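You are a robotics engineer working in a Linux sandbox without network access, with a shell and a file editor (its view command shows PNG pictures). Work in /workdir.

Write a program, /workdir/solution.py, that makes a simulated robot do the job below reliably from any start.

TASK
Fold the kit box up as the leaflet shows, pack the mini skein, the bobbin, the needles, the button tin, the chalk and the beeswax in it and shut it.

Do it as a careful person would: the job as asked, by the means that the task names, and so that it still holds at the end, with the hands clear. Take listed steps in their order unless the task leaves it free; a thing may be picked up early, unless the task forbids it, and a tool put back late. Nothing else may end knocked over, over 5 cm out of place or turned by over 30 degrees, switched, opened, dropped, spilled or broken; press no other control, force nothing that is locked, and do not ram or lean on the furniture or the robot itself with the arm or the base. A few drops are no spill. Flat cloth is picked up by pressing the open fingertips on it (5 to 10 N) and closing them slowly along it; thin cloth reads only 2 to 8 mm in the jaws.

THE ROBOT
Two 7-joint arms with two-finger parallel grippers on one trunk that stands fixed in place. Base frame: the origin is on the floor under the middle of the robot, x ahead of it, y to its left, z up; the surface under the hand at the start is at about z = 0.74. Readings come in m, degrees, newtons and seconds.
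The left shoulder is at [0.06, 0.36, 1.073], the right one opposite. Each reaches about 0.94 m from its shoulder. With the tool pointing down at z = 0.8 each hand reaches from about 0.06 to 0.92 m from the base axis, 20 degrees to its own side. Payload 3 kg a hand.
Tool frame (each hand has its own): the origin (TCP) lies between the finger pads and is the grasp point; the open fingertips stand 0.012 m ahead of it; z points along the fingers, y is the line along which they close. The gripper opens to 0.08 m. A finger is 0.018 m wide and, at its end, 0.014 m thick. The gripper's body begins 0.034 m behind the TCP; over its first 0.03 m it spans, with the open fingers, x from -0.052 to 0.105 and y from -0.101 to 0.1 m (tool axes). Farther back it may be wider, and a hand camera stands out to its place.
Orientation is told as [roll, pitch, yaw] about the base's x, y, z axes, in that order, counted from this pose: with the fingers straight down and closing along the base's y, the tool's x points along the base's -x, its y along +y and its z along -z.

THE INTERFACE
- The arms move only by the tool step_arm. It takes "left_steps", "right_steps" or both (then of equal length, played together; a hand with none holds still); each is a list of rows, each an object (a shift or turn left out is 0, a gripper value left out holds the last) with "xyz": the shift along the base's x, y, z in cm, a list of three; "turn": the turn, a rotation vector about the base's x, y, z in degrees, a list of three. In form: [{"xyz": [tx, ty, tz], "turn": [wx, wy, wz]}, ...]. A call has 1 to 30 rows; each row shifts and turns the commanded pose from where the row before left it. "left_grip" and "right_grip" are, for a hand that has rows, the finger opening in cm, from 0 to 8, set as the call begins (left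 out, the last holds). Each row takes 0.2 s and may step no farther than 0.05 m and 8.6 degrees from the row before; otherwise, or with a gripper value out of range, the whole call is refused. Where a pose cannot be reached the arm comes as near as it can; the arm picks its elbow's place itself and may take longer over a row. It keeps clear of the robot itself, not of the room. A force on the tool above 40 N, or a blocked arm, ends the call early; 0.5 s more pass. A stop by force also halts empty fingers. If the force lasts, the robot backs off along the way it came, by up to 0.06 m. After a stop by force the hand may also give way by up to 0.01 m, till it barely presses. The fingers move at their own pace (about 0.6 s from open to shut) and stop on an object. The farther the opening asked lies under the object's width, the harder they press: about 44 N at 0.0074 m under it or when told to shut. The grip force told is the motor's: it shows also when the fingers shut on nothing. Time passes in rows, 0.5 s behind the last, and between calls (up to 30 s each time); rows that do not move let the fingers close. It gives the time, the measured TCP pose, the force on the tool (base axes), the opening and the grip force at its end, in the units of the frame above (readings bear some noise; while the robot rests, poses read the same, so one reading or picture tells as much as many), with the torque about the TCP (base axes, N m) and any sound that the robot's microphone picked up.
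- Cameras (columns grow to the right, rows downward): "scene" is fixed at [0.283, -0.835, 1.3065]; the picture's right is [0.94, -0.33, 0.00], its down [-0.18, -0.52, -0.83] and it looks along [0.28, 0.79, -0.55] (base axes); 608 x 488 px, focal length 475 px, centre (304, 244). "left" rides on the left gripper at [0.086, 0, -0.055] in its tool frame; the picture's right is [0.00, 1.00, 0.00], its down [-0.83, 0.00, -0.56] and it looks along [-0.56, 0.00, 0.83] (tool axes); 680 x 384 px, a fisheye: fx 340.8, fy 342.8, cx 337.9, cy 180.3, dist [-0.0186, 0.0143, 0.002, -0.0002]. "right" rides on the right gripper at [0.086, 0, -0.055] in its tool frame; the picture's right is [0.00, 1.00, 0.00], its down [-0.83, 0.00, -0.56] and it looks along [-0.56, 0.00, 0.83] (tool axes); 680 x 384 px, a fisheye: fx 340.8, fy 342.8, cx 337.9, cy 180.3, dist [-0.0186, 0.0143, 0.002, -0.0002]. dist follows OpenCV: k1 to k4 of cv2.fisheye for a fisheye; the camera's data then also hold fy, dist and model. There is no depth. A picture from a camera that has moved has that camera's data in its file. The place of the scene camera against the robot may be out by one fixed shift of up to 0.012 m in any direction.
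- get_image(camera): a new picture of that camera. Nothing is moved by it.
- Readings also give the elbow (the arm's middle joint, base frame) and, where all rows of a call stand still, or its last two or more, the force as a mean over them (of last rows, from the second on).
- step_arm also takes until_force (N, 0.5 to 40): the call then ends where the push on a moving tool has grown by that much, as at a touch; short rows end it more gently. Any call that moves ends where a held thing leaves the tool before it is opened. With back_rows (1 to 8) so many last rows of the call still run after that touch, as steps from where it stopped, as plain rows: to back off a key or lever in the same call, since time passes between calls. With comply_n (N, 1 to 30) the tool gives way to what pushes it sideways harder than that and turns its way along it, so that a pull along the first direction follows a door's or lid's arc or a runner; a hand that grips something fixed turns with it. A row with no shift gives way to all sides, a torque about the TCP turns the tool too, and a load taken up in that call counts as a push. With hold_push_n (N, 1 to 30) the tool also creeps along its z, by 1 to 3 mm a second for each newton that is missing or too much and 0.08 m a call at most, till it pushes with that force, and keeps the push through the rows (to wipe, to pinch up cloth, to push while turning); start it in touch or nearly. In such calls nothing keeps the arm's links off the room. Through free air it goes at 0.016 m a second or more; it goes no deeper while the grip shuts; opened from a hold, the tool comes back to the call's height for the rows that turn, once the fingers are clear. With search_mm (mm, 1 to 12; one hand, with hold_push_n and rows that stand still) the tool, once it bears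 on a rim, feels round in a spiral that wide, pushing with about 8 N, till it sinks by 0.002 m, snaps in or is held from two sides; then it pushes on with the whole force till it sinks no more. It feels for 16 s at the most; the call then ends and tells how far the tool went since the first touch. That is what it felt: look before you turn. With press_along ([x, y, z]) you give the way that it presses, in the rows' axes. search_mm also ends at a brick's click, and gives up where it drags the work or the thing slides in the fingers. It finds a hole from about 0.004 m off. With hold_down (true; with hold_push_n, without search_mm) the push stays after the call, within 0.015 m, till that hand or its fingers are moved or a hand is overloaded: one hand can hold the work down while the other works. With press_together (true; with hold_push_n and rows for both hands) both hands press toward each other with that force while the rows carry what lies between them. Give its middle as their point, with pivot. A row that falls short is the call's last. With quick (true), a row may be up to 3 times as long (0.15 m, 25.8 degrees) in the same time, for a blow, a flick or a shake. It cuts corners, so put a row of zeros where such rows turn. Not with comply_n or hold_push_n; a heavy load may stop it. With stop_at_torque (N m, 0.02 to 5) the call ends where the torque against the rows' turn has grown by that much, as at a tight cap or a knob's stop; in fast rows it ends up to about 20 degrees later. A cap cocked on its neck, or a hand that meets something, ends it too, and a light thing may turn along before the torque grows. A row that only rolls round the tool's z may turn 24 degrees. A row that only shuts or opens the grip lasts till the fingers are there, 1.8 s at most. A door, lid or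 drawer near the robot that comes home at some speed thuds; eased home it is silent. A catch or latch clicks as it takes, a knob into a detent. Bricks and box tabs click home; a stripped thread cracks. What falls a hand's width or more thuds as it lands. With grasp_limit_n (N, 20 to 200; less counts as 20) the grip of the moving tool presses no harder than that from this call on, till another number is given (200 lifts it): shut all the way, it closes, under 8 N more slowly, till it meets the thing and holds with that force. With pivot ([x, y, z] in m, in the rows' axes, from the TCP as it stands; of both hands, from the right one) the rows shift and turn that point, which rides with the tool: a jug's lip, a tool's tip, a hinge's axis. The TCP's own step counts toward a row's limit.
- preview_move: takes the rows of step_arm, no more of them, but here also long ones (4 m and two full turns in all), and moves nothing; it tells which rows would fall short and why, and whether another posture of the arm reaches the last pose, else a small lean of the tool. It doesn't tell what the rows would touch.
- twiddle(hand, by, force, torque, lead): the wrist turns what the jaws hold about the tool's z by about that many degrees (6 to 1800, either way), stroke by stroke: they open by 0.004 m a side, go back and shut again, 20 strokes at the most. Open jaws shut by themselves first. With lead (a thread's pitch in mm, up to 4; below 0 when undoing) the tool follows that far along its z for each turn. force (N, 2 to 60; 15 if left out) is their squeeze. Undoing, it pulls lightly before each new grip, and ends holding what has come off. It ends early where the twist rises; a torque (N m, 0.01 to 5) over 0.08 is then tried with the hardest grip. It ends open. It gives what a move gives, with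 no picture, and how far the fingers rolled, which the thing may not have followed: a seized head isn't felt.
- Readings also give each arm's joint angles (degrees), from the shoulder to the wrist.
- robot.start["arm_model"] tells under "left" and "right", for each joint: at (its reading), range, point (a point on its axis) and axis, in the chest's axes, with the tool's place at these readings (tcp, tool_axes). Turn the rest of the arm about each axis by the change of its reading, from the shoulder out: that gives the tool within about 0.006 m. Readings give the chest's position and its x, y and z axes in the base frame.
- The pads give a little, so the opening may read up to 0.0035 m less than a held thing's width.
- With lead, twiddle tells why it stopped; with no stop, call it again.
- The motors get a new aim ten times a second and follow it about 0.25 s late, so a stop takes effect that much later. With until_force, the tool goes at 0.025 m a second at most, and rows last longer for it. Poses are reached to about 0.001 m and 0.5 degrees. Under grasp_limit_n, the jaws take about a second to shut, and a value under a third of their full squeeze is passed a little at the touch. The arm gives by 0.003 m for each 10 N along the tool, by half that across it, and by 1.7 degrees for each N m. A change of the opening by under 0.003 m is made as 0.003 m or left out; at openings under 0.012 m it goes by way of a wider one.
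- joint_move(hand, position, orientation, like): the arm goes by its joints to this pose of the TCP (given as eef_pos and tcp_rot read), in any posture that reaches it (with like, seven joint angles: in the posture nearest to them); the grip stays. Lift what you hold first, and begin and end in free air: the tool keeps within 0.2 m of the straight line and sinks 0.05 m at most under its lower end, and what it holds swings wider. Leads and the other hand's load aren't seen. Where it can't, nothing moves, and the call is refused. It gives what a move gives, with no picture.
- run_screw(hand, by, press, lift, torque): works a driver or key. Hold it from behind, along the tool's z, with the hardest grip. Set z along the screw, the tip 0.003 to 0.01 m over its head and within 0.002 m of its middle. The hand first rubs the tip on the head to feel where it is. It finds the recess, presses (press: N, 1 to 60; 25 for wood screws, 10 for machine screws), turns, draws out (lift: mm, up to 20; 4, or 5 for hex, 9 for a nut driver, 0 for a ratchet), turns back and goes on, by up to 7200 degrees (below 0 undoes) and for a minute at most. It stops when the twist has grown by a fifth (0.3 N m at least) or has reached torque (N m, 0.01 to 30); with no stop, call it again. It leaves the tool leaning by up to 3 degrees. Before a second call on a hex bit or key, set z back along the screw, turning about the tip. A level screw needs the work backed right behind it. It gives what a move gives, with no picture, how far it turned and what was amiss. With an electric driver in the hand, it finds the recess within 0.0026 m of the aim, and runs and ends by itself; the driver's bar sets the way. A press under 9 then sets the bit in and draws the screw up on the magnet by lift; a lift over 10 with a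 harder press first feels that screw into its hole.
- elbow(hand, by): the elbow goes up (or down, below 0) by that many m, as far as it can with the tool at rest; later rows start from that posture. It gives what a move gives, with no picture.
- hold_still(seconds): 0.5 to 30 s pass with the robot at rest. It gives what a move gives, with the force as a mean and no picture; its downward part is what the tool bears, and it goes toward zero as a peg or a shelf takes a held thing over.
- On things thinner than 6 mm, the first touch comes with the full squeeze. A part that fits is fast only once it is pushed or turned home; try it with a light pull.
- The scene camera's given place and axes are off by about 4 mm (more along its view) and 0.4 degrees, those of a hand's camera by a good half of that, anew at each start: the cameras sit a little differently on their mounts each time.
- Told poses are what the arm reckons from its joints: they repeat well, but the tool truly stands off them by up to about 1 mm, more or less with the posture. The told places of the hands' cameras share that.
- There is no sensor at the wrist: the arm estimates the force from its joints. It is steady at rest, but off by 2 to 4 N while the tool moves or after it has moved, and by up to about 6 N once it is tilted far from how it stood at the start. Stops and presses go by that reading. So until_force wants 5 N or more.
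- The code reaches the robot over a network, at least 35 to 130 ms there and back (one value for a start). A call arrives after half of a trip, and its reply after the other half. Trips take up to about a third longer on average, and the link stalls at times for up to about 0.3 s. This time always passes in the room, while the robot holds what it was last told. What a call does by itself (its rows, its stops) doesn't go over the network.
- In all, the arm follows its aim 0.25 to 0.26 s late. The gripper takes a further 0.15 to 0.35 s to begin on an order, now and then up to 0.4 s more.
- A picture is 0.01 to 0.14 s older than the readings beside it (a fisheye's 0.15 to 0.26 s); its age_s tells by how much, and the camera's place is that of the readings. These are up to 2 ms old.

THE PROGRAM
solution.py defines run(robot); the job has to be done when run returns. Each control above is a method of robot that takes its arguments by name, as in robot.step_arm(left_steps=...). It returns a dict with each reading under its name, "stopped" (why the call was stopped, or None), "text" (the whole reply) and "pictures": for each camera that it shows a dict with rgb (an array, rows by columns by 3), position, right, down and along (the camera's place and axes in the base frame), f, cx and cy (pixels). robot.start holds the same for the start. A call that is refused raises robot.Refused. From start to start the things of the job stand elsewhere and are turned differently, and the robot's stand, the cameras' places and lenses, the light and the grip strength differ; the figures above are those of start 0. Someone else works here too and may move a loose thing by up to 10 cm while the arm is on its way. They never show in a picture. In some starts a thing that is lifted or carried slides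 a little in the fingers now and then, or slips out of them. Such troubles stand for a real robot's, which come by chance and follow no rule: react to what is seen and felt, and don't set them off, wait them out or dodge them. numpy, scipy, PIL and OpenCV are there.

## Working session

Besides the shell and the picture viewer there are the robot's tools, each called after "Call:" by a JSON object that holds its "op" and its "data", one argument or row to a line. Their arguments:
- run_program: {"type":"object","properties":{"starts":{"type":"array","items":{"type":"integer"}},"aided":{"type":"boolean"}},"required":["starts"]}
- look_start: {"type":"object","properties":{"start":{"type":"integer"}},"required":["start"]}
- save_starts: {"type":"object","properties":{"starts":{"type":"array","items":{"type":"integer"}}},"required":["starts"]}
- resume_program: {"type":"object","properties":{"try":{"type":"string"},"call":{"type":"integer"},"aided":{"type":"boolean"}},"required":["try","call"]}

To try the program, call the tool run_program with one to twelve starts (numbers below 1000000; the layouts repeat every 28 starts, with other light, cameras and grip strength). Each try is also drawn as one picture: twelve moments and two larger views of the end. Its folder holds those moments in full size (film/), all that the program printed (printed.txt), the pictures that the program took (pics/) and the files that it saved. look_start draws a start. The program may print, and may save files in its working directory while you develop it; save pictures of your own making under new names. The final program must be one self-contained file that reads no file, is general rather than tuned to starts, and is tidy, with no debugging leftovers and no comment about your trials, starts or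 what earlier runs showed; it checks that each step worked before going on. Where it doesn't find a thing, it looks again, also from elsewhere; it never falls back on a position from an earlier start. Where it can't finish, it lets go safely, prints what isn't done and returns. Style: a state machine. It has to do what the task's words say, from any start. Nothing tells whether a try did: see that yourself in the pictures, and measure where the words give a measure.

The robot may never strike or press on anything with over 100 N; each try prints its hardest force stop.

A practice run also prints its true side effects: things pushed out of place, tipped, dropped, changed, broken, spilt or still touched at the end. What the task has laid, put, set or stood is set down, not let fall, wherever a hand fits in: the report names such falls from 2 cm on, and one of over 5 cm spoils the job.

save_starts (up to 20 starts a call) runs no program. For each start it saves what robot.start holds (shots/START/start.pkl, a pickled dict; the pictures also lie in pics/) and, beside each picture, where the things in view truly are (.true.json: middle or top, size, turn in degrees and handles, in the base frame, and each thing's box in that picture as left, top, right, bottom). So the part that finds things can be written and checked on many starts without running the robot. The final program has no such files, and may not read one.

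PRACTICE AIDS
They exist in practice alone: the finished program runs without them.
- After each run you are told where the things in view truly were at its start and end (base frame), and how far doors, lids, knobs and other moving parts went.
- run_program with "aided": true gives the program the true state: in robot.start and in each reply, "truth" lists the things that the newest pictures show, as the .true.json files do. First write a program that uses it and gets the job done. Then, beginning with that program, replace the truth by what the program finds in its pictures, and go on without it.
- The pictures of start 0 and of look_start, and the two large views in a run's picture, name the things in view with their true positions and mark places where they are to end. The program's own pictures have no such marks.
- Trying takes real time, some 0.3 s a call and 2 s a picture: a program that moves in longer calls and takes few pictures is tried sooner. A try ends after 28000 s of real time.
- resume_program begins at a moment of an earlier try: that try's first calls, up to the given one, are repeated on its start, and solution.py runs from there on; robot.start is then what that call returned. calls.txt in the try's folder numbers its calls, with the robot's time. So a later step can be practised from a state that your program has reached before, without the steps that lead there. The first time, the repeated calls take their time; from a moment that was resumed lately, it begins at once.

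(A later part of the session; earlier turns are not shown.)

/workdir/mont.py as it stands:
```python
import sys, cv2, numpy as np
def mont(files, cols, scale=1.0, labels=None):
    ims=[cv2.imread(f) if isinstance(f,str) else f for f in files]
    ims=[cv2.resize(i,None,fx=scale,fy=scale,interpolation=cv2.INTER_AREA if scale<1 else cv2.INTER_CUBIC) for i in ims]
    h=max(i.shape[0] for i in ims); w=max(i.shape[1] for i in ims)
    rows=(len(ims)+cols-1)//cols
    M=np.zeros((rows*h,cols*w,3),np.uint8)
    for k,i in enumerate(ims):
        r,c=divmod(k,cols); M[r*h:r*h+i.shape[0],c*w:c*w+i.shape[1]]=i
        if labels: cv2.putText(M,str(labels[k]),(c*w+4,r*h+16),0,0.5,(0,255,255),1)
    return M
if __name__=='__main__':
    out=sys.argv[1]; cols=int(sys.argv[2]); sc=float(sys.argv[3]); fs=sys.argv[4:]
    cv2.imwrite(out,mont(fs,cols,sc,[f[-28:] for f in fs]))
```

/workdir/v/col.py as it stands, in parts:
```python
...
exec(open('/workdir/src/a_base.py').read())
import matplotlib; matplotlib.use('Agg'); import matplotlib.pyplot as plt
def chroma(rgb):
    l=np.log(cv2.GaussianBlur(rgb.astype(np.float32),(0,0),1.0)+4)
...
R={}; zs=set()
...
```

```bash
cd /workdir && python3 - <<'E'
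s=open('v/col.py').read()
s=s.replace("import matplotlib; matplotlib.use('Agg'); import matplotlib.pyplot as plt\n","")
s=s[:s.index("fig,ax=")]+'''im=np.full((600,1000,3),255,np.uint8); cols=[(0,0,0),(0,120,200),(150,150,0),(180,105,255),(160,0,120),(255,0,0),(0,100,255),(0,200,200)]
P=lambda x,y:(int(350+x*250),int(300-y*300))
cv2.line(im,P(-2,0),P(3,0),(200,200,200)); cv2.line(im,P(0,-1),P(0,1),(200,200,200))
for n,col in zip(['table','card']+ITEMS,cols):
    v=np.array(R[n]); print(n,len(v),np.percentile(v,10,0).round(2),np.median(v,0).round(2),np.percentile(v,90,0).round(2))
    for x in v: cv2.circle(im,P(x[0],x[1]),3,col,-1)
    cv2.putText(im,n,P(*np.median(v,0)[:2]+0.08),0,0.5,col)
cv2.imwrite('/workdir/v/a.png',im)
'''
open('v/col.py','w').write(s)
E
python3 v/col.py; python3 mont.py v/m.png 4 0.6 $(for s in 2 4 7 10 13 19 22 25; do echo shots/$s/pics/*right.png shots/$s/pics/*left.png; done)
```

```text
{(0.74, 0.743)}
table 82 [-0.21  0.    4.26] [-0.11  0.03  4.45] [-0.04  0.04  4.58]
card 64 [0.25 0.03 0.3 ] [0.26 0.03 0.36] [0.27 0.03 0.4 ]
mini skein 37 [-1.43  0.68 -1.08] [-1.37  0.71 -0.97] [-1.31  0.73 -0.87]
bobbin 43 [0.61 0.05 0.08] [0.63 0.05 0.14] [0.64 0.06 0.19]
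needles 42 [-0.11 -0.37 -0.01] [-0.08 -0.32  0.06] [-0.06 -0.28  0.13]
button tin 31 [-0.87 -0.04 -0.18] [-0.77 -0.03 -0.15] [-0.69 -0.01 -0.07]
chalk 44 [ 1.05  0.06 -0.04] [1.12 0.08 0.02] [1.25 0.1  0.08]
beeswax 43 [ 1.21  0.33 -0.08] [ 1.26  0.34 -0.02] [1.28 0.35 0.04]
```

View /workdir/v/a.png

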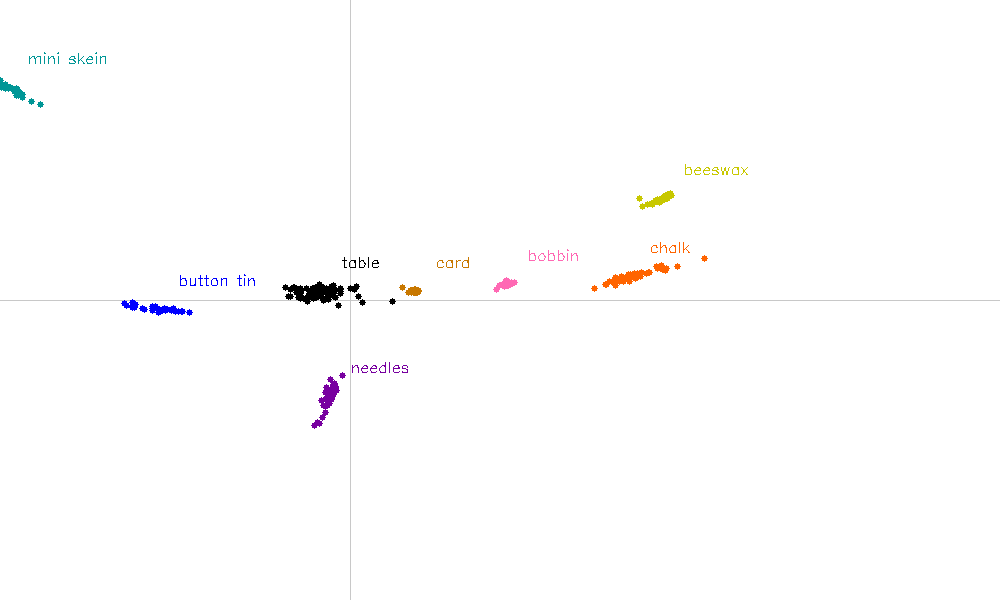

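View /workdir/v/m.png

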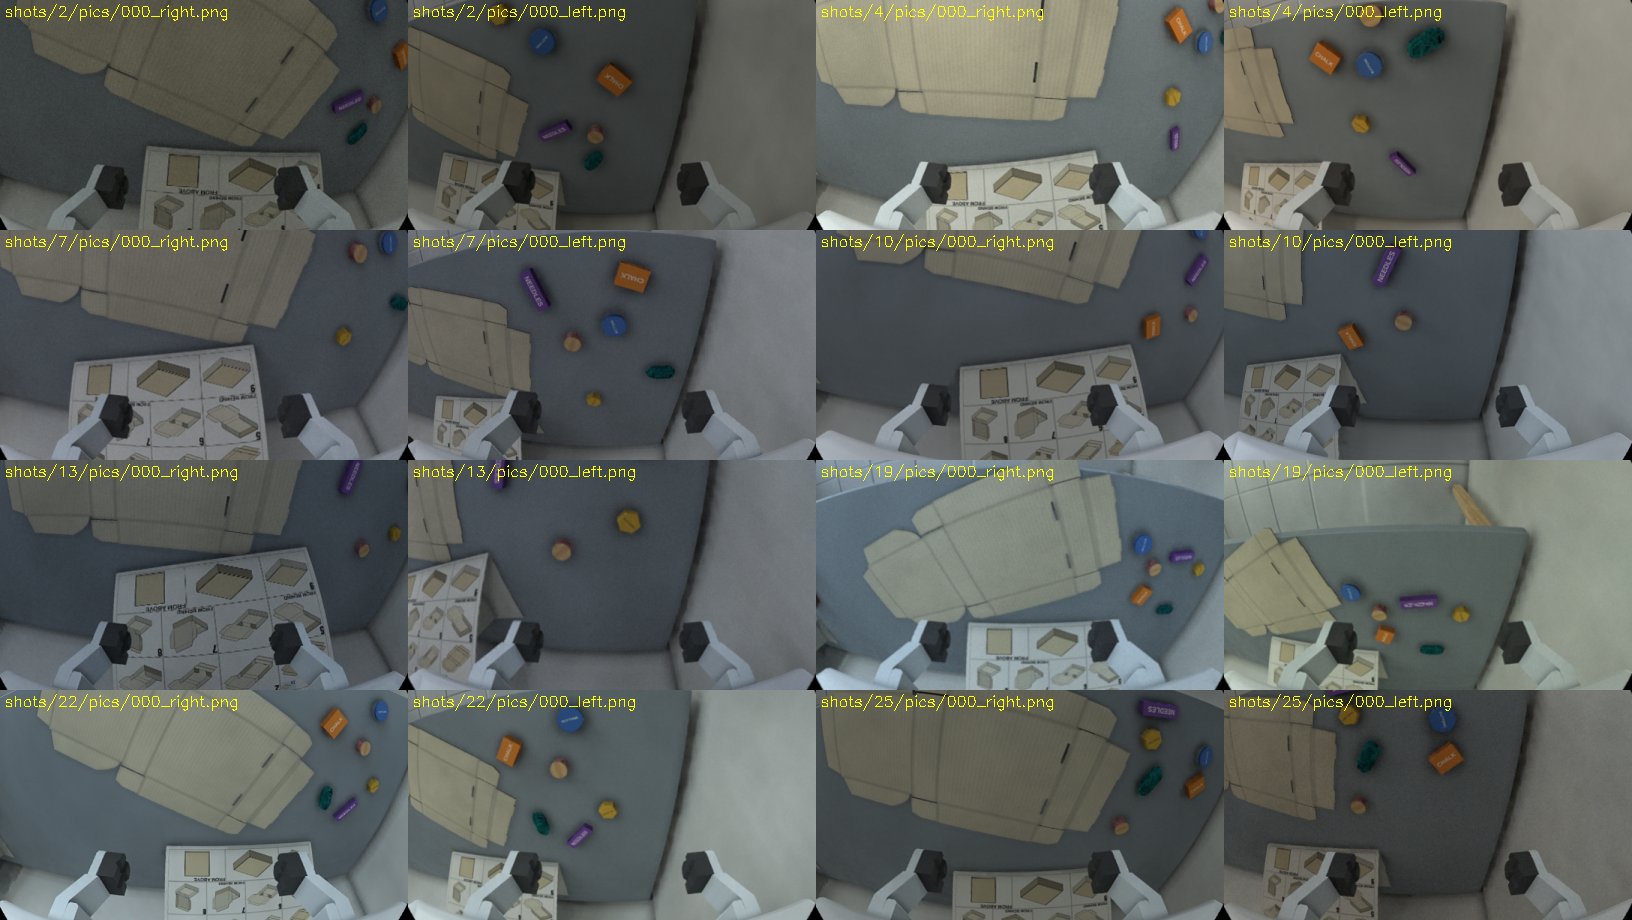

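```bash
cd /workdir; ls; cat mk.sh; cat src/a_base.py
```

```text
__pycache__
e.py
geo.py
kin.py
lib.py
mk.sh
mont.py
pics
runs
shots
solution.py
src
start0
steps.py
v
#!/bin/bash
cd /workdir; cat src/a_base.py $(ls src/b_*.py src/c_*.py src/d_*.py 2>/dev/null) src/dev.py "$@" > solution.py; python3 -m py_compile solution.py
"""Fold the kit box up as the leaflet shows, pack the six things in it and shut it.

Work is planned in the box frame: the origin lies on the table under the middle of the box's
floor, u runs across the box away from the robot, v from the lid toward the front wall, z up.
A hand's pose is the point between its fingertips together with its rotation matrix.
"""
import cv2
import numpy as np
from scipy.optimize import least_squares
from scipy.spatial.transform import Rotation

LEFT, RIGHT = "left", "right"
HANDS = (LEFT, RIGHT)
OTHER = {LEFT: RIGHT, RIGHT: LEFT}
OWN_SIDE = {LEFT: 1, RIGHT: -1}
NEAR, FAR = -1, 1
BACK, FRONT = -1, 1

TABLE_Z = 0.74
TIP = 0.012          # from the TCP to the fingertips
FINGER = 0.009       # half a finger's width
FINGER_THICK = 0.014

# The blank, from crease to crease.
HALF_CARD = 0.0015
HALF_U, HALF_V = 0.1015, 0.1065
WALL = 0.053
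EAR_V = 0.103
WALL_TOP = 0.0067
INNER = 0.051
BACK_WALL = 0.0525
LID = 0.203
LID_U = 0.097
WING = 0.045
WING_V = -0.26
FLAP = 0.045
LID_END = HALF_V + BACK_WALL + LID


# ---------------------------------------------------------------------------------- geometry

def sind(a):
    return np.sin(np.radians(a))


def cosd(a):
    return np.cos(np.radians(a))


def heading(a):
    return np.array([cosd(a), sind(a)])


def turn(axis, degrees):
    return Rotation.from_euler(axis, degrees, degrees=True).as_matrix()


DOWN = np.diag([-1.0, 1.0, -1.0])


def tool(yaw=0.0, lean_u=0.0, lean_v=0.0):
    """Fingers down, closing along v at yaw 0, the wrist leaning toward +u and +v."""
    return turn("x", -lean_v) @ turn("y", lean_u) @ turn("z", yaw) @ DOWN


def across(hand, lean=0.0):
    """Fingers closing along u, with the camera and the lean on the hand's own side."""
    return tool(-90 * OWN_SIDE[hand], 0, OWN_SIDE[hand] * lean)


def at(u, v, z, rotation):
    return np.array([u, v, z], float), rotation


def shifted(pose, du=0.0, dv=0.0, dz=0.0):
    return pose[0] + [du, dv, dz], pose[1]


def pad_at(u, vz, lean, offset=0.0, up=0.0):
    """Fingers closing along v; the hand's point `offset` along the jaws and `up` the finger
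    from the fingertips lies at (u, *vz)."""
    return np.array([u, *vz]) - turn("x", -lean) @ [0, offset, up], tool(0, 0, lean)


class Frame:
    """A place and turn on the table top."""

    def __init__(self, x=0.0, y=0.0, yaw=0.0):
        self.x, self.y, self.yaw = float(x), float(y), float(yaw)
        self.origin = np.array([x, y, TABLE_Z])
        self.axes = turn("z", yaw)

    def to_base(self, points):
        return np.asarray(points, float) @ self.axes.T + self.origin

    def from_base(self, points):
        return (np.asarray(points, float) - self.origin) @ self.axes

    def pose_to_base(self, pose):
        return self.to_base(pose[0]), self.axes @ pose[1]

    def pose_from_base(self, pose):
        return self.from_base(pose[0]), self.axes.T @ pose[1]

    def toward(self, other, share):
        return Frame(*(a + (b - a) * share for a, b in
                       zip((self.x, self.y, self.yaw), (other.x, other.y, other.yaw))))


# -------------------------------------------------------------------------------------- arms

class Setback(Exception):
    """A step did not go as planned."""


class Chain:
    """An arm's joints. Its swivel is how far the elbow is turned from upright to the left."""

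    def __init__(self, start, hand):
        model = start["arm_model"][hand]
        chest, axes = np.array(start["chest position"]), np.array(start["chest axes"])
        self.rest = np.array(model["at"])
        self.limits = np.array(model["range"]).T
        self.points = chest + np.array(model["point"]) @ axes
        self.axes = np.array(model["axis"]) @ axes
        self.tcp = chest + np.array(model["tcp"]) @ axes
        self.rotation = (np.array(model["tool_axes"]) @ axes).T

    def forward(self, angles):
        """The TCP, the tool's rotation and a point on each joint's axis."""
        turns = Rotation.from_rotvec(self.axes * (angles - self.rest)[:, None], degrees=True).as_matrix()
        rotation, shift, points = np.eye(3), np.zeros(3), []
        for point, joint in zip(self.points, turns):
            points.append(rotation @ point + shift)
            shift = shift + rotation @ (point - joint @ point)
            rotation = rotation @ joint
        return rotation @ self.tcp + shift, rotation @ self.rotation, np.array(points)

    @staticmethod
    def swivel(points):
        shoulder, elbow, wrist = points[[1, 3, 5]]
        left = np.cross([0, 0, 1], wrist - shoulder)
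        up = np.cross(wrist - shoulder, left)
        out = elbow - shoulder
        return np.degrees(np.arctan2(out @ left / np.linalg.norm(left), out @ up / np.linalg.norm(up)))

    def solve(self, tcp, rotation, swivel):
        """Joint angles for that pose and swivel with the elbow above the arm, or None."""
        def errors(angles):
            place, axes, points = self.forward(angles)
            return np.r_[place - tcp, 0.3 * Rotation.from_matrix(axes @ rotation.T).as_rotvec(),
                         0.002 * (self.swivel(points) - swivel), 1e-6 * angles[2]]

        way = tcp - self.points[0]
        bearing = np.degrees(np.arctan2(way[1], way[0])) * np.sign(self.axes[0, 2])
        for roll in (-45, -150, 60):
            fit = least_squares(errors, [bearing, 20, 0, 110, 0, 50, roll], max_nfev=40,
                                bounds=(self.limits[0] + 4, self.limits[1] - 4))
            if np.linalg.norm(fit.fun[:6]) < 0.001:
                return fit.x
        return None


class Arms:
    """Moves the hands through poses given in `frame`."""

    MAX_ROWS = 30
    ROW_TURN = 8.0

    def __init__(self, robot):
        self.robot = robot
        self.reply = robot.start
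        self.frame = Frame()
        self.clicked = False
        self.chains = {hand: Chain(robot.start, hand) for hand in HANDS}
        self.aim = {hand: self.tcp(hand) for hand in HANDS}

    def call(self, name, **arguments):
        try:
            self.reply = getattr(self.robot, name)(**arguments)
        except self.robot.Refused as refusal:
            raise Setback(f"{name} was refused: {refusal}") from refusal
        self.clicked |= "click" in self.reply["text"]
        return self.reply

    def tcp(self, hand):
        rotation = turn("xyz", self.reply[hand + "_tcp_rot"]) @ DOWN
        return np.array(self.reply[hand + "_eef_pos"]), rotation

    def tip_pose(self, tcp):
        return self.frame.pose_from_base((tcp[0] + TIP * tcp[1][:, 2], tcp[1]))

    def pose(self, hand):
        """Where the hand is."""
        return self.tip_pose(self.tcp(hand))

    def aimed(self, hand):
        """Where the hand was told to be."""
        return self.tip_pose(self.aim[hand])

    def force(self, hand):
        reading = self.reply.get(hand + "_mean force", self.reply[hand + "_ft_force"])
        return np.array(reading) @ self.frame.axes

    def opening(self, hand):
        return self.reply[hand + "_gripper_width"]

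    def swivel(self, hand):
        return Chain.swivel(self.chains[hand].forward(np.array(self.reply[hand + "_joint angles"]))[2])

    def tcp_for(self, pose):
        tip, rotation = self.frame.pose_to_base(pose)
        return tip - TIP * rotation[:, 2], rotation

    def rows(self, paths, step):
        """Cuts the hands' paths into rows, so that they pass their poses together."""
        count = max(len(path) for path in paths.values())
        rows = {hand: [] for hand in paths}
        now = {hand: self.aim[hand] for hand in paths}
        for k in range(count):
            legs = {}
            for hand, path in paths.items():
                tcp, rotation = self.tcp_for(path[min(k, len(path) - 1)])
                swing = Rotation.from_matrix(rotation @ now[hand][1].T).as_rotvec(degrees=True)
                legs[hand] = tcp - now[hand][0], swing
                now[hand] = tcp, rotation
            parts = 1 + int(max(max(np.linalg.norm(shift) / step, np.linalg.norm(swing) / self.ROW_TURN)
                                for shift, swing in legs.values()) - 1e-6)
            for hand, (shift, swing) in legs.items():
                row = {"xyz": (shift * 100 / parts).tolist(), "turn": (swing / parts).tolist()}
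                rows[hand] += [row] * parts
        return rows, now

    def move(self, paths, grip=None, step=0.04, **options):
        """Runs each hand through its list of poses; `grip` gives openings in metres."""
        rows, ends = self.rows(paths, step)
        options.update({hand + "_grip": 100 * width for hand, width in (grip or {}).items()})
        for first in range(0, len(next(iter(rows.values()))), self.MAX_ROWS):
            steps = {hand + "_steps": rows[hand][first:first + self.MAX_ROWS] for hand in rows}
            reply = self.call("step_arm", **steps, **options)
            short = [hand for hand in rows if hand + " hand out of reach" in reply["text"]]
            if reply["stopped"] or short:
                for hand in HANDS if reply["stopped"] else rows:
                    self.aim[hand] = self.tcp(hand)
                raise Setback(reply["stopped"] or f"the {short[0]} hand fell short")
        self.aim.update(ends)

    def creep(self, poses, grip, step, rest=0):
        """A short move on the table top, where a fingertip's chatter can trip the force stop."""
        for tries_left in (2, 1, 0):
            try:
                return self.move({hand: [pose] * (1 + rest) for hand, pose in poses.items()}, grip, step)
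            except Setback:
                if not tries_left:
                    raise

    def travel(self, hand, pose, swivel):
        """Goes through free air by the joints and arrives with the elbow at that swivel."""
        tcp, rotation = self.tcp_for(pose)
        angles = self.chains[hand].solve(tcp, rotation, swivel)
        if angles is None:
            raise Setback(f"the {hand} hand has no posture for its goal")
        reply = self.call("joint_move", hand=hand, position=tcp.tolist(), like=angles.tolist(),
                          orientation=Rotation.from_matrix(rotation @ DOWN).as_euler("xyz", degrees=True).tolist())
        if reply["stopped"]:
            self.aim = {each: self.tcp(each) for each in HANDS}
            raise Setback(reply["stopped"])
        self.aim[hand] = tcp, rotation

    def set_grip(self, hand, width, rows=5, **options):
        self.move({hand: [self.aimed(hand)] * rows}, {hand: width}, **options)

    def wait(self, seconds):
        self.call("hold_still", seconds=seconds)
```

```bash
cd /workdir; cat src/c_fold.py; cat src/c_pack.py; cat src/c_shut.py
```

```text
# ----------------------------------------------------------------------------------- folding

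HOME = {LEFT: at(0, 0.2, 0.2, across(LEFT)), RIGHT: at(0, -0.2, 0.2, across(RIGHT))}
CLEAR_Z = 0.11
SQUEEZE_N = 24       # keeps a card's edge on the pad that lifts it
GIVE_PER_N = 0.0005  # how far an arm gives sideways


def go_home(arms):
    arms.move({hand: [HOME[hand]] for hand in HANDS}, dict.fromkeys(HANDS, 0.08))


def lane(hand, v=0.0):
    """Where a hand waits while the left one works on the near side and the right on the far."""
    own = OWN_SIDE[hand]
    return at(-0.14 * own, v + 0.2 * own, 0.16, tool(-45 * own))


def back_off(arms):
    """Lets go, rises straight up and goes home."""
    for hand in HANDS:
        if 0.001 < arms.opening(hand) < 0.02:
            arms.set_grip(hand, 0.04)
    poses = {hand: arms.pose(hand) for hand in HANDS}
    apart = poses[LEFT][0][:2] - poses[RIGHT][0][:2]
    apart *= 0.04 / np.linalg.norm(apart)
    arms.move({hand: [shifted(pose, *apart * OWN_SIDE[hand] * share, max(0, z - pose[0][2]))
                      for share, z in ((0.3, 0.06), (1, 0.15))] for hand, pose in poses.items()}, step=0.02)
    if poses[LEFT][0][1] - poses[RIGHT][0][1] < 0.1:
        arms.move({hand: [lane(hand)] for hand in HANDS})
    go_home(arms)


def drag_blank(arms, way):
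    """Presses a fingertip on the floor and one on the lid and takes the blank along `way`."""
    spots = {LEFT: (0, 0.06), RIGHT: (0, -0.24)}

    def press(hand, z, frame=arms.frame):
        pose = at(*spots[hand], z, tool(-45 * OWN_SIDE[hand]))
        return arms.frame.pose_from_base(frame.pose_to_base(pose))

    arms.move({hand: [press(hand, 0.1), press(hand, 0.006)] for hand in HANDS}, dict.fromkeys(HANDS, 0))
    arms.move({hand: [press(hand, 0.001)] * 3 for hand in HANDS}, step=0.001)
    arms.move({hand: [press(hand, 0.001, frame) for frame in way] for hand in HANDS}, step=0.01)
    arms.frame = way[-1]
    arms.move({hand: [shifted(arms.aimed(hand), dz=dz) for dz in (0, 0.01, 0.1)] for hand in HANDS})


def lift_arc(width, squeezed):
    """(reach, height, tilt) of a pad that squeezes a panel's edge and lifts it, while the
    hand tilts just enough for its other finger to keep the card behind the crease down."""
    for angle in (1.5, 3, *range(5, 26, 2), 28, 31, 35, 40, 45, 50, 55, 55):
        height = width * sind(angle)
        reach = squeezed - width * (1 - cosd(angle)) - HALF_CARD * sind(angle)
        tilt = np.degrees(np.arcsin((height - 0.0035) / 0.09))
        yield reach + 0.006 * max(0, angle - 20) / 35, height - 0.002 * angle / 55, min(tilt, 10)


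def fold_panel(arms, side, crease, width, v, other_is_flat, overbend, seconds):
    """Stands a side wall or a wing up: one hand bars the way on the opposite side, the other
    lifts the panel's edge with a pad and then bends it far enough over to stay upright."""
    near, far = LEFT, RIGHT
    worker, helper = (near, far) if side == NEAR else (far, near)
    own = OWN_SIDE[worker]
    edge = crease + width
    radius = width - 0.012

    def pad(reach, z, tilt):
        rotation = tool(-90 * own, -side * tilt, own * 10)
        lean = turn("x", -own * 10) @ turn("y", -side * tilt)
        return np.array([side * reach, v, z + FINGER * sind(10)]) + lean @ [-side * 0.04, 0, 0], rotation

    def bar(gap, z):
        if other_is_flat:
            return at(-side * (edge + FINGER + gap), v, FINGER_THICK * sind(17) + z, tool(0, 0, -own * 17))
        return at(-side * (crease + HALF_CARD + FINGER + gap), v, 0.001 + z, tool(0, -side * 9, 0))

    def push(reach, z):
        return at(side * (reach + FINGER), v, z, tool())

    def bend(angle):
        reach, z = radius * heading(angle) + 0.0005 * heading(angle + 90)
        return push(crease + reach, HALF_CARD + z)

    def bent_angle():
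        u, _, z = arms.pose(worker)[0]
        return np.degrees(np.arctan2(z - HALF_CARD, abs(u) - FINGER - crease) + HALF_CARD / radius)

    arms.move({hand: [lane(hand, v)] for hand in HANDS})
    grip = {worker: 0.08, helper: 0 if other_is_flat else 0.08}
    skim = -0.0003 if other_is_flat else 0.0015
    # The squeeze makes the far arm give upward and the near one downward.
    sink = {near: -0.0003, far: -0.0035}

    def squeeze(depth):
        arms.creep({worker: pad(edge - depth, sink[worker], -3), helper: bar(-depth, sink[helper] - 0.0007)},
                   grip, 0.002, rest=2)
        return (arms.force(far)[0] - arms.force(near)[0]) / 2

    arms.move({worker: [pad(edge + 0.011, 0.14, -3), pad(edge + 0.007, 0.02, -3), pad(edge + 0.007, 0.004, -3)],
               helper: [bar(0.012, 0.14), bar(0.007, 0.02), bar(0.007, 0.004)]}, grip)
    arms.creep({worker: pad(edge + 0.007, 0, -3), helper: bar(0.007, skim)}, grip, 0.0008)
    arms.creep({worker: pad(edge - 0.001, -0.0003, -3), helper: bar(-0.001, skim)}, grip, 0.0017)
    depth = 0.0105
    force = squeeze(depth)
    if force < SQUEEZE_N / 3:
        raise Setback("the card's edges are not between the hands")
    if force < SQUEEZE_N - 2:
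        depth += min(0.005, (SQUEEZE_N - force) * GIVE_PER_N)
        squeeze(depth)
    arms.move({worker: [pad(reach, z + 0.7 * sink[worker], tilt) for reach, z, tilt in lift_arc(width, edge - depth)]},
              step=0.01)
    if abs(arms.force(helper)[0]) < 7:
        raise Setback("the edge slipped off the pad")
    arms.move({worker: [pad(edge - 0.009, 0.68 * width, 0), pad(edge + 0.001, 0.05, 0),
                        push(edge + 0.004, 0.045), push(edge + 0.004, 0.006)],
               helper: [bar(-0.001, -0.001)]}, step=0.02)
    rising = [push(crease + width * cosd(a) - 0.002, max(0.006, width * sind(a) - 0.017))
              for a in (25, 30, 40, 50, 60, 70, 80)]
    arms.move({worker: rising, helper: [bar(-0.003, sink[helper] / 2 - 0.001)]}, step=0.01)
    arms.move({worker: [bend(a) for a in np.linspace(90, overbend, 10)] + [bend(overbend)] * 2}, step=0.01)
    aim = overbend
    for _ in range(round(seconds / 3)):
        aim = np.clip(aim + np.clip(overbend - bent_angle(), -4, 4), overbend - 5, overbend + 10)
        arms.move({worker: [bend(aim)] * 12}, step=0.001)
    leaving = [bend(a) for a in np.linspace(overbend, 90, 6)]
    arms.move({worker: leaving + [push(crease + 0.024, radius)], helper: [bar(-0.001, -0.001)]}, step=0.01)
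    arms.move({worker: [push(crease + 0.024, radius), push(crease + 0.024, CLEAR_Z)],
               helper: [bar(0.012, 0.006), bar(0.012, CLEAR_Z)]})
    arms.move({hand: [shifted(arms.aimed(hand), du=du, dz=0.04), lane(hand, v)]
               for hand, du in ((near, -0.02), (far, 0.02))})


def wall_grip(hand, side, v, z=0.025, lean=12, out=0.0):
    return at(side * (HALF_U + out), v, z, across(hand, lean))


def take_wall(arms, hand, side, v, **along):
    """Pinches a side wall; `along` gives paths for the other hand meanwhile."""
    arms.move({hand: [wall_grip(hand, side, v, z, out=0.003) for z in (CLEAR_Z, 0.025)], **along},
              {hand: 0.04})
    arms.move({hand: [wall_grip(hand, side, v)] * 6}, {hand: 0})
    if not 0.001 < arms.opening(hand) < 0.005:
        raise Setback("the side wall is not in the jaws")


def leave_wall(arms, hand):
    pose = arms.aimed(hand)
    arms.move({hand: [pose] * 4 + [shifted(pose, dz=CLEAR_Z - pose[0][2])]}, {hand: 0.04})


def fold_ear(arms, side, end):
    """One hand takes the side wall and keeps it, the other sweeps its ear well past square."""
    worker = LEFT if end == FRONT else RIGHT
    helper = OTHER[worker]

    def sweep(angle, z=0.024, gap=0.0):
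        along = np.array([-side * sind(angle), end * cosd(angle), 0])
        normal = np.array([side * cosd(angle), end * sind(angle), 0])
        off = HALF_CARD + gap + 0.016 * abs(normal[0]) + FINGER * abs(normal[1])
        return np.array([side * HALF_U, end * EAR_V, z]) + 0.035 * along + off * normal, across(worker, 5)

    arms.set_grip(worker, 0, rows=1)
    take_wall(arms, helper, side, -end * 0.065, **{worker: [sweep(0, CLEAR_Z, 0.024), sweep(0, gap=0.024)]})
    angles = np.linspace(0, 155, 14)
    arms.move({worker: [sweep(a) for a in angles] + [sweep(angles[-1])] * 2}, step=0.012)
    arms.wait(3)
    arms.move({worker: [sweep(a) for a in angles[:6:-1]] + [sweep(80, gap=0.008), sweep(80, CLEAR_Z, 0.008)]},
              step=0.02)


def front_point(wall, top, inner, reach, off):
    """(v, z) of the inner wall's point `reach` from its crease and `off` toward its outer face."""
    total = wall + top + inner
    return (np.array([HALF_V, HALF_CARD]) + WALL * heading(wall) + WALL_TOP * heading(wall + top)
            + reach * heading(total) + off * heading(total - 90))


def raise_front(arms):
    """The right hand tips the tray up, so that a left finger gets under the front's edge and
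    stands the front wall up."""
    u, half, rise = -0.06, 0.02, 0.045
    length = WALL + WALL_TOP + INNER
    edge_rise = (LID_U + WING - u) * rise / (LID_U + WING + HALF_U)

    def hold(share):
        return wall_grip(RIGHT, NEAR, -0.075, 0.025 + rise * share, out=-0.004 * share)

    def scoop(angle, lean, z=0.0):
        if angle + lean < 90:
            return pad_at(u, front_point(angle, 0, 0, INNER, HALF_CARD) + [0, z], lean, half, 0.016)
        return pad_at(u, front_point(angle, 0, 0, INNER - 0.016, HALF_CARD), lean, half)

    arms.set_grip(LEFT, 2 * half, rows=1)
    take_wall(arms, RIGHT, NEAR, -0.075, left=[pad_at(u, (0.25, 0.12), 10, half)])
    arms.move({RIGHT: [hold(1)] * 3}, step=0.01)
    under = scoop(0, 30, edge_rise)
    arms.move({LEFT: [shifted(under, dv=0.03, dz=0.03), shifted(under, dv=0.025), shifted(under, dv=-0.001)]},
              step=0.02)
    shares = np.linspace(1, 0, 7)[1:]
    arms.move({LEFT: [scoop(np.degrees(np.arcsin(edge_rise * (1 - s) / length)), 30, edge_rise * s)
                      for s in shares],
               RIGHT: [hold(s) for s in shares]})
    arms.move({LEFT: [scoop(a, np.interp(a, [40, 90], [30, 15])) for a in [*range(25, 95, 5), 90, 90]]},
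              step=0.01)
    arms.wait(2)
    arms.move({LEFT: [scoop(a, 20) for a in (80, 70, 60, 50, 40)]
               + [pad_at(u, vz, 20, half) for vz in ((0.215, 0.06), (0.215, 0.11), (0.275, 0.11))]}, step=0.02)


def roll_front(arms):
    """With the right hand still on the near wall, the left one bends the wall top over the
    ears first, then swings the inner wall down and takes the double wall in its jaws."""
    u, half = -0.05, 0.02

    def back(wall, top, inner, reach, lean, lead=0.0):
        off = HALF_CARD - lead + FINGER_THICK / 2 * abs(sind(wall + top + inner + lean))
        return pad_at(u, front_point(wall, top, inner, reach, off), lean, -half - FINGER_THICK / 2)

    def pad(total, lean, thick=0.0):
        return pad_at(u, front_point(90, 90, total - 180, 0.04, HALF_CARD), lean, -half - thick)

    arms.move({LEFT: [pad_at(u, (0.215, 0.05), 25, -half - FINGER_THICK / 2)]
               + [back(wall, 0, 0, 0.024, 25) for wall in range(40, 100, 10)]}, step=0.01)
    arms.move({LEFT: [back(90, top, 5, np.interp(top, [30, 90], [0.018, 0.026]),
                           np.interp(top, [30, 90], [25, 15]), 0.004) for top in range(3, 93, 3)]}, step=0.005)
    arms.move({LEFT: [back(90, 80, inner, 0.036, 12, 0.002) for inner in range(20, 53, 3)]
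               + [pad(222, 10, 0.004), pad(230, 6), pad(240, 3), pad(250, 0), pad(250, 0)]}, step=0.002)
    arms.move({LEFT: [front_grip(u, 0.0135)] * 8}, {LEFT: 0}, step=0.002)


def front_grip(u, z, dv=0.0):
    return at(u, HALF_V - WALL_TOP / 2 + dv, z, tool())


def latch_front(arms):
    """The jaws squeeze the inner wall over the slots and the palm presses its tabs home."""
    u = arms.aimed(LEFT)[0][0]
    for rock in (0.003, 0.006, 0.006):
        for _ in range(4):
            if arms.opening(LEFT) < 0.01:
                break
            arms.move({LEFT: [front_grip(u, z) for z in (0.016, 0.008, 0.008, 0.0135)]}, {LEFT: 0}, step=0.002)
        arms.move({LEFT: [front_grip(u, 0.0125)] * 3}, {LEFT: 0.014})
        arms.move({LEFT: [front_grip(u, 0)] + [front_grip(u, -0.001)] * 3}, {LEFT: 0.005}, step=0.002)
        if not arms.clicked:
            arms.move({LEFT: [front_grip(u, -0.001, dv) for dv in (-rock, rock, 0)]}, step=0.001)
        arms.move({LEFT: [front_grip(u, 0.0115)]}, step=0.004)
        if arms.clicked:
            return
    raise Setback("the tabs did not click")


def take_front(arms):
    arms.move({LEFT: [front_grip(0, CLEAR_Z), front_grip(0, 0.02)]}, {LEFT: 0.03})
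    arms.set_grip(LEFT, 0.005)
    if not 0.007 < arms.opening(LEFT) < 0.012:
        raise Setback("the front wall is not in the jaws")


def slide_tray(arms, goal):
    """The left hand, holding the front wall, takes the tray to `goal` and lets go."""
    pose = arms.aimed(LEFT)
    arms.move({LEFT: [arms.frame.pose_from_base(goal.pose_to_base(pose))] * 2}, step=0.02)
    arms.frame = goal
    arms.move({LEFT: [pose] * 4 + [shifted(pose, dz=CLEAR_Z)]}, {LEFT: 0.024})


def lid_point(wall, lid=0.0, reach=LID, off=0.0):
    """(v, z) of the lid's point `reach` from its crease and `off` toward its outer face."""
    return (np.array([-HALF_V, HALF_CARD]) + BACK_WALL * heading(180 - wall)
            + reach * heading(180 - wall - lid) + off * heading(270 - wall - lid))


def flap_grip(wall, lean=0.0, u=0.0):
    """Holds the flap while the lid stands at that angle."""
    return pad_at(u, lid_point(wall) + 0.026 * heading(90 - lean), lean)


def raise_lid(arms):
    """The left hand, on the near wall, tips the tray so that a right finger gets under the
    flap. That hand stands back wall and lid up, then lays them back by the flap, which folds."""
    u, half, roll = -0.05, 0.02, 11
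    pivot = np.array([LID_U + WING, 0, 0])
    edge_rise = (pivot[0] - u) * sind(roll)
    held = arms.aimed(LEFT)

    def hold(share):
        rotation = turn("y", roll * share)
        return pivot + rotation @ (held[0] - pivot), rotation @ held[1]

    def scoop(angle, lean, z=0.0):
        if angle + lean < 90:
            return pad_at(u, lid_point(angle, 0, LID + FLAP, HALF_CARD) + [0, z], -lean, -half, 0.016)
        return pad_at(u, lid_point(angle, 0, LID + FLAP - 0.018, HALF_CARD), -lean, -half)

    under = scoop(0, 30, edge_rise)
    arms.move({RIGHT: [shifted(under, dv=-0.03, dz=0.1)]}, {RIGHT: 2 * half})
    arms.move({LEFT: [hold(1)] * 3}, step=0.01)
    arms.move({RIGHT: [shifted(under, dv=-0.03, dz=0.03), shifted(under, dv=-0.025), shifted(under, dv=0.001)]},
              step=0.02)
    shares = np.linspace(1, 0, 7)[1:]
    rise = np.degrees(edge_rise / (BACK_WALL + LID + FLAP))
    arms.move({RIGHT: [scoop(rise * (1 - s), 30, edge_rise * s) for s in shares], LEFT: [hold(s) for s in shares]})
    arms.move({RIGHT: [scoop(a, np.interp(a, [55, 88], [30, 0])) for a in (*range(10, 90, 5), 88)]}, step=0.02)
    arms.move({RIGHT: [flap_grip(90, 0, u)] * 7}, {RIGHT: 0})
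    if not 0.001 < arms.opening(RIGHT) < 0.006:
        raise Setback("the flap is not in the jaws")
    arms.move({RIGHT: [flap_grip(a, 0, u) for a in range(85, -5, -5)] + [flap_grip(-0.3, 8, u)] * 5}, step=0.02)
    pose = flap_grip(0, 0, u)
    arms.move({RIGHT: [pose] * 4 + [shifted(pose, dz=CLEAR_Z)]}, {RIGHT: 0.08})
    leave_wall(arms, LEFT)


# ----------------------------------------------------------------------------------- packing

CARRY_Z = 0.085
GRASP_Z = 0.0065
RELEASE_Z = 0.0125   # the palm just clears the walls
GRASP_MARGIN = 0.009
GENTLE_N, FIRM_N = 20, 200
TURNING_V = 0.25     # beyond this the hand keeps its yaw, for the room's wall may be near


def sweep_hand(start, end, yaw_start, yaw_end, z):
    """A level path from one (u, v) to another that does its turning near the box."""
    start, end = np.array(start), np.array(end)
    inner = [np.array([place[0], min(place[1], TURNING_V)]) for place in (start, end)]
    shares = np.linspace(0, 1, 2 + int(abs(yaw_end - yaw_start) / 60))
    middle = [at(*(inner[0] + (inner[1] - inner[0]) * s), z, tool(yaw_start + (yaw_end - yaw_start) * s))
              for s in shares]
    return [at(*start, z, tool(yaw_start))] + middle + [at(*end, z, tool(yaw_end))]


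def pick(arms, place, yaw, width):
    def pose(z):
        return at(*place, z, tool(yaw))

    arms.move({LEFT: [pose(0.03)]}, {LEFT: width + 2 * GRASP_MARGIN})
    arms.move({LEFT: [pose(GRASP_Z)]}, step=0.006, until_force=12)
    arms.move({LEFT: [pose(GRASP_Z)] * 6}, {LEFT: 0}, grasp_limit_n=GENTLE_N)
    if not 0.7 * width < arms.opening(LEFT) < width + 0.008:
        raise Setback("the thing is not squarely in the jaws")


def put(arms, place, yaw, slot):
    def pose(z):
        return at(*slot, z, across(LEFT))

    arms.move({LEFT: sweep_hand(place, slot, yaw, -90, CARRY_Z) + [pose(0.03)]})
    arms.move({LEFT: [pose(RELEASE_Z)]}, step=0.006, until_force=10)
    arms.move({LEFT: [pose(RELEASE_Z)] * 4 + [pose(CARRY_Z)]}, {LEFT: arms.opening(LEFT) + 0.012}, grasp_limit_n=FIRM_N)


# ---------------------------------------------------------------------------------- shutting

def front_finger(v, z, lean):
    """The left hand's shut fingers before the front wall."""
    return at(0, v, z, across(LEFT, lean))


def lid_finger(wall, lid, reach, lean=35):
    """The right hand's shut fingers on the lid's outer face, or under its end while it is low."""
    total = wall + lid
    if total + lean < 90:
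        place = lid_point(wall, lid, LID, 0.002) - 0.011 * heading(lean) - 0.02 * heading(90 + lean)
    else:
        place = lid_point(wall, lid, reach, 0.002 + FINGER * abs(sind(total + lean)))
    return at(0, *place, across(RIGHT, lean))


def bar_front(arms, **along):
    arms.move({LEFT: [front_finger(0.13, CLEAR_Z, 10), front_finger(0.125, 0.04, 25), front_finger(0.117, 0.04, 25)],
               **along}, {LEFT: 0})


def stand_lid(arms):
    """Holds the lid up by its flap until the crease keeps it high enough for a hand to get under."""
    def grip(wall):
        return flap_grip(wall, max(0, wall - 45))

    arms.set_grip(RIGHT, 0.08, rows=1)
    bar_front(arms, right=[shifted(grip(0), dv=-0.01, dz=0.09), shifted(grip(0), dv=-0.01)])
    arms.move({RIGHT: [grip(0)] * 7}, {RIGHT: 0})
    if not 0.001 < arms.opening(RIGHT) < 0.006:
        raise Setback("the flap is not in the jaws")
    arms.move({RIGHT: [grip(wall) for wall in (*range(5, 95, 5), 90, 90)]}, step=0.025)
    arms.wait(10)
    arms.move({RIGHT: [grip(wall) for wall in range(85, 35, -5)]}, step=0.025)
    arms.move({RIGHT: [grip(40)] * 3 + [shifted(grip(40), dz=0.065)]}, {RIGHT: 0.05})


def sweep_lid(arms, wall):
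    """The right hand gets under the lid, stands it up and slides down its back."""
    under = lid_finger(wall - 4, 0, LID)
    arms.move({RIGHT: [shifted(under, dv=-0.08, dz=0.17), shifted(under, dv=-0.07), under]}, {RIGHT: 0})
    arms.move({RIGHT: [lid_finger(angle, 3, LID - 0.02) for angle in np.linspace(wall, 85, 7)]
               + [lid_finger(88, 3, reach) for reach in (0.16, 0.1, 0.055, 0.055)]}, step=0.02)


def shut_lid(arms):
    """The right hand pushes the lid over from behind, close to its crease so that the back wall
    stays up. The left one bars the tray's way, then tucks the flap in behind the front wall."""
    def push(lid):
        return lid_finger(np.interp(lid, [60, 76], [91, 90]), lid, 0.055, np.interp(lid, [10, 50], [35, 10]))

    def tuck(lid, flap, reach, gap=0.0):
        # The fingers' corner rubs up the flap's face. That keeps the lid against the right hand,
        # whose friction holds the tray in place.
        way = 90 - lid - flap
        corner = lid_point(90, lid) + reach * heading(way) + (HALF_CARD + gap) * heading(way + 90)
        v, z = corner + FINGER * heading(-20)
        return front_finger(v, max(z, 0.066), 20)

    arms.move({RIGHT: [push(lid) for lid in range(6, 58, 2)]}, step=0.007)
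    arms.move({LEFT: [front_finger(*place) for place in ((0.14, 0.045, 22), (0.16, 0.06, 15), (0.165, 0.08, 15))],
               RIGHT: [push(lid) for lid in (57, 60, 66, 72, 72)]})
    arms.move({LEFT: [front_finger(0.165, 0.125, 20), tuck(70, 48, 0.037, 0.02)]})
    arms.move({LEFT: [tuck(70, flap, np.interp(flap, [45, 90], [0.037, 0.022])) for flap in range(45, 115, 5)]}, step=0.005)
    lids = [*range(73, 85), 84, 84]
    arms.move({LEFT: [tuck(lid - 2, 190 - lid, 0.02) for lid in lids], RIGHT: [push(lid) for lid in lids]})
    arms.move({LEFT: [front_finger(0.14, 0.075, 20), front_finger(0.16, 0.12, 10), HOME[LEFT]]})
    arms.move({RIGHT: [push(lid) for lid in range(85, 95)]})
    arms.wait(10)
    arms.move({RIGHT: [shifted(push(94), dz=0.015)]}, step=0.004)
    arms.move({RIGHT: [shifted(push(94), dv=-0.03, dz=0.08), HOME[RIGHT]]})
```

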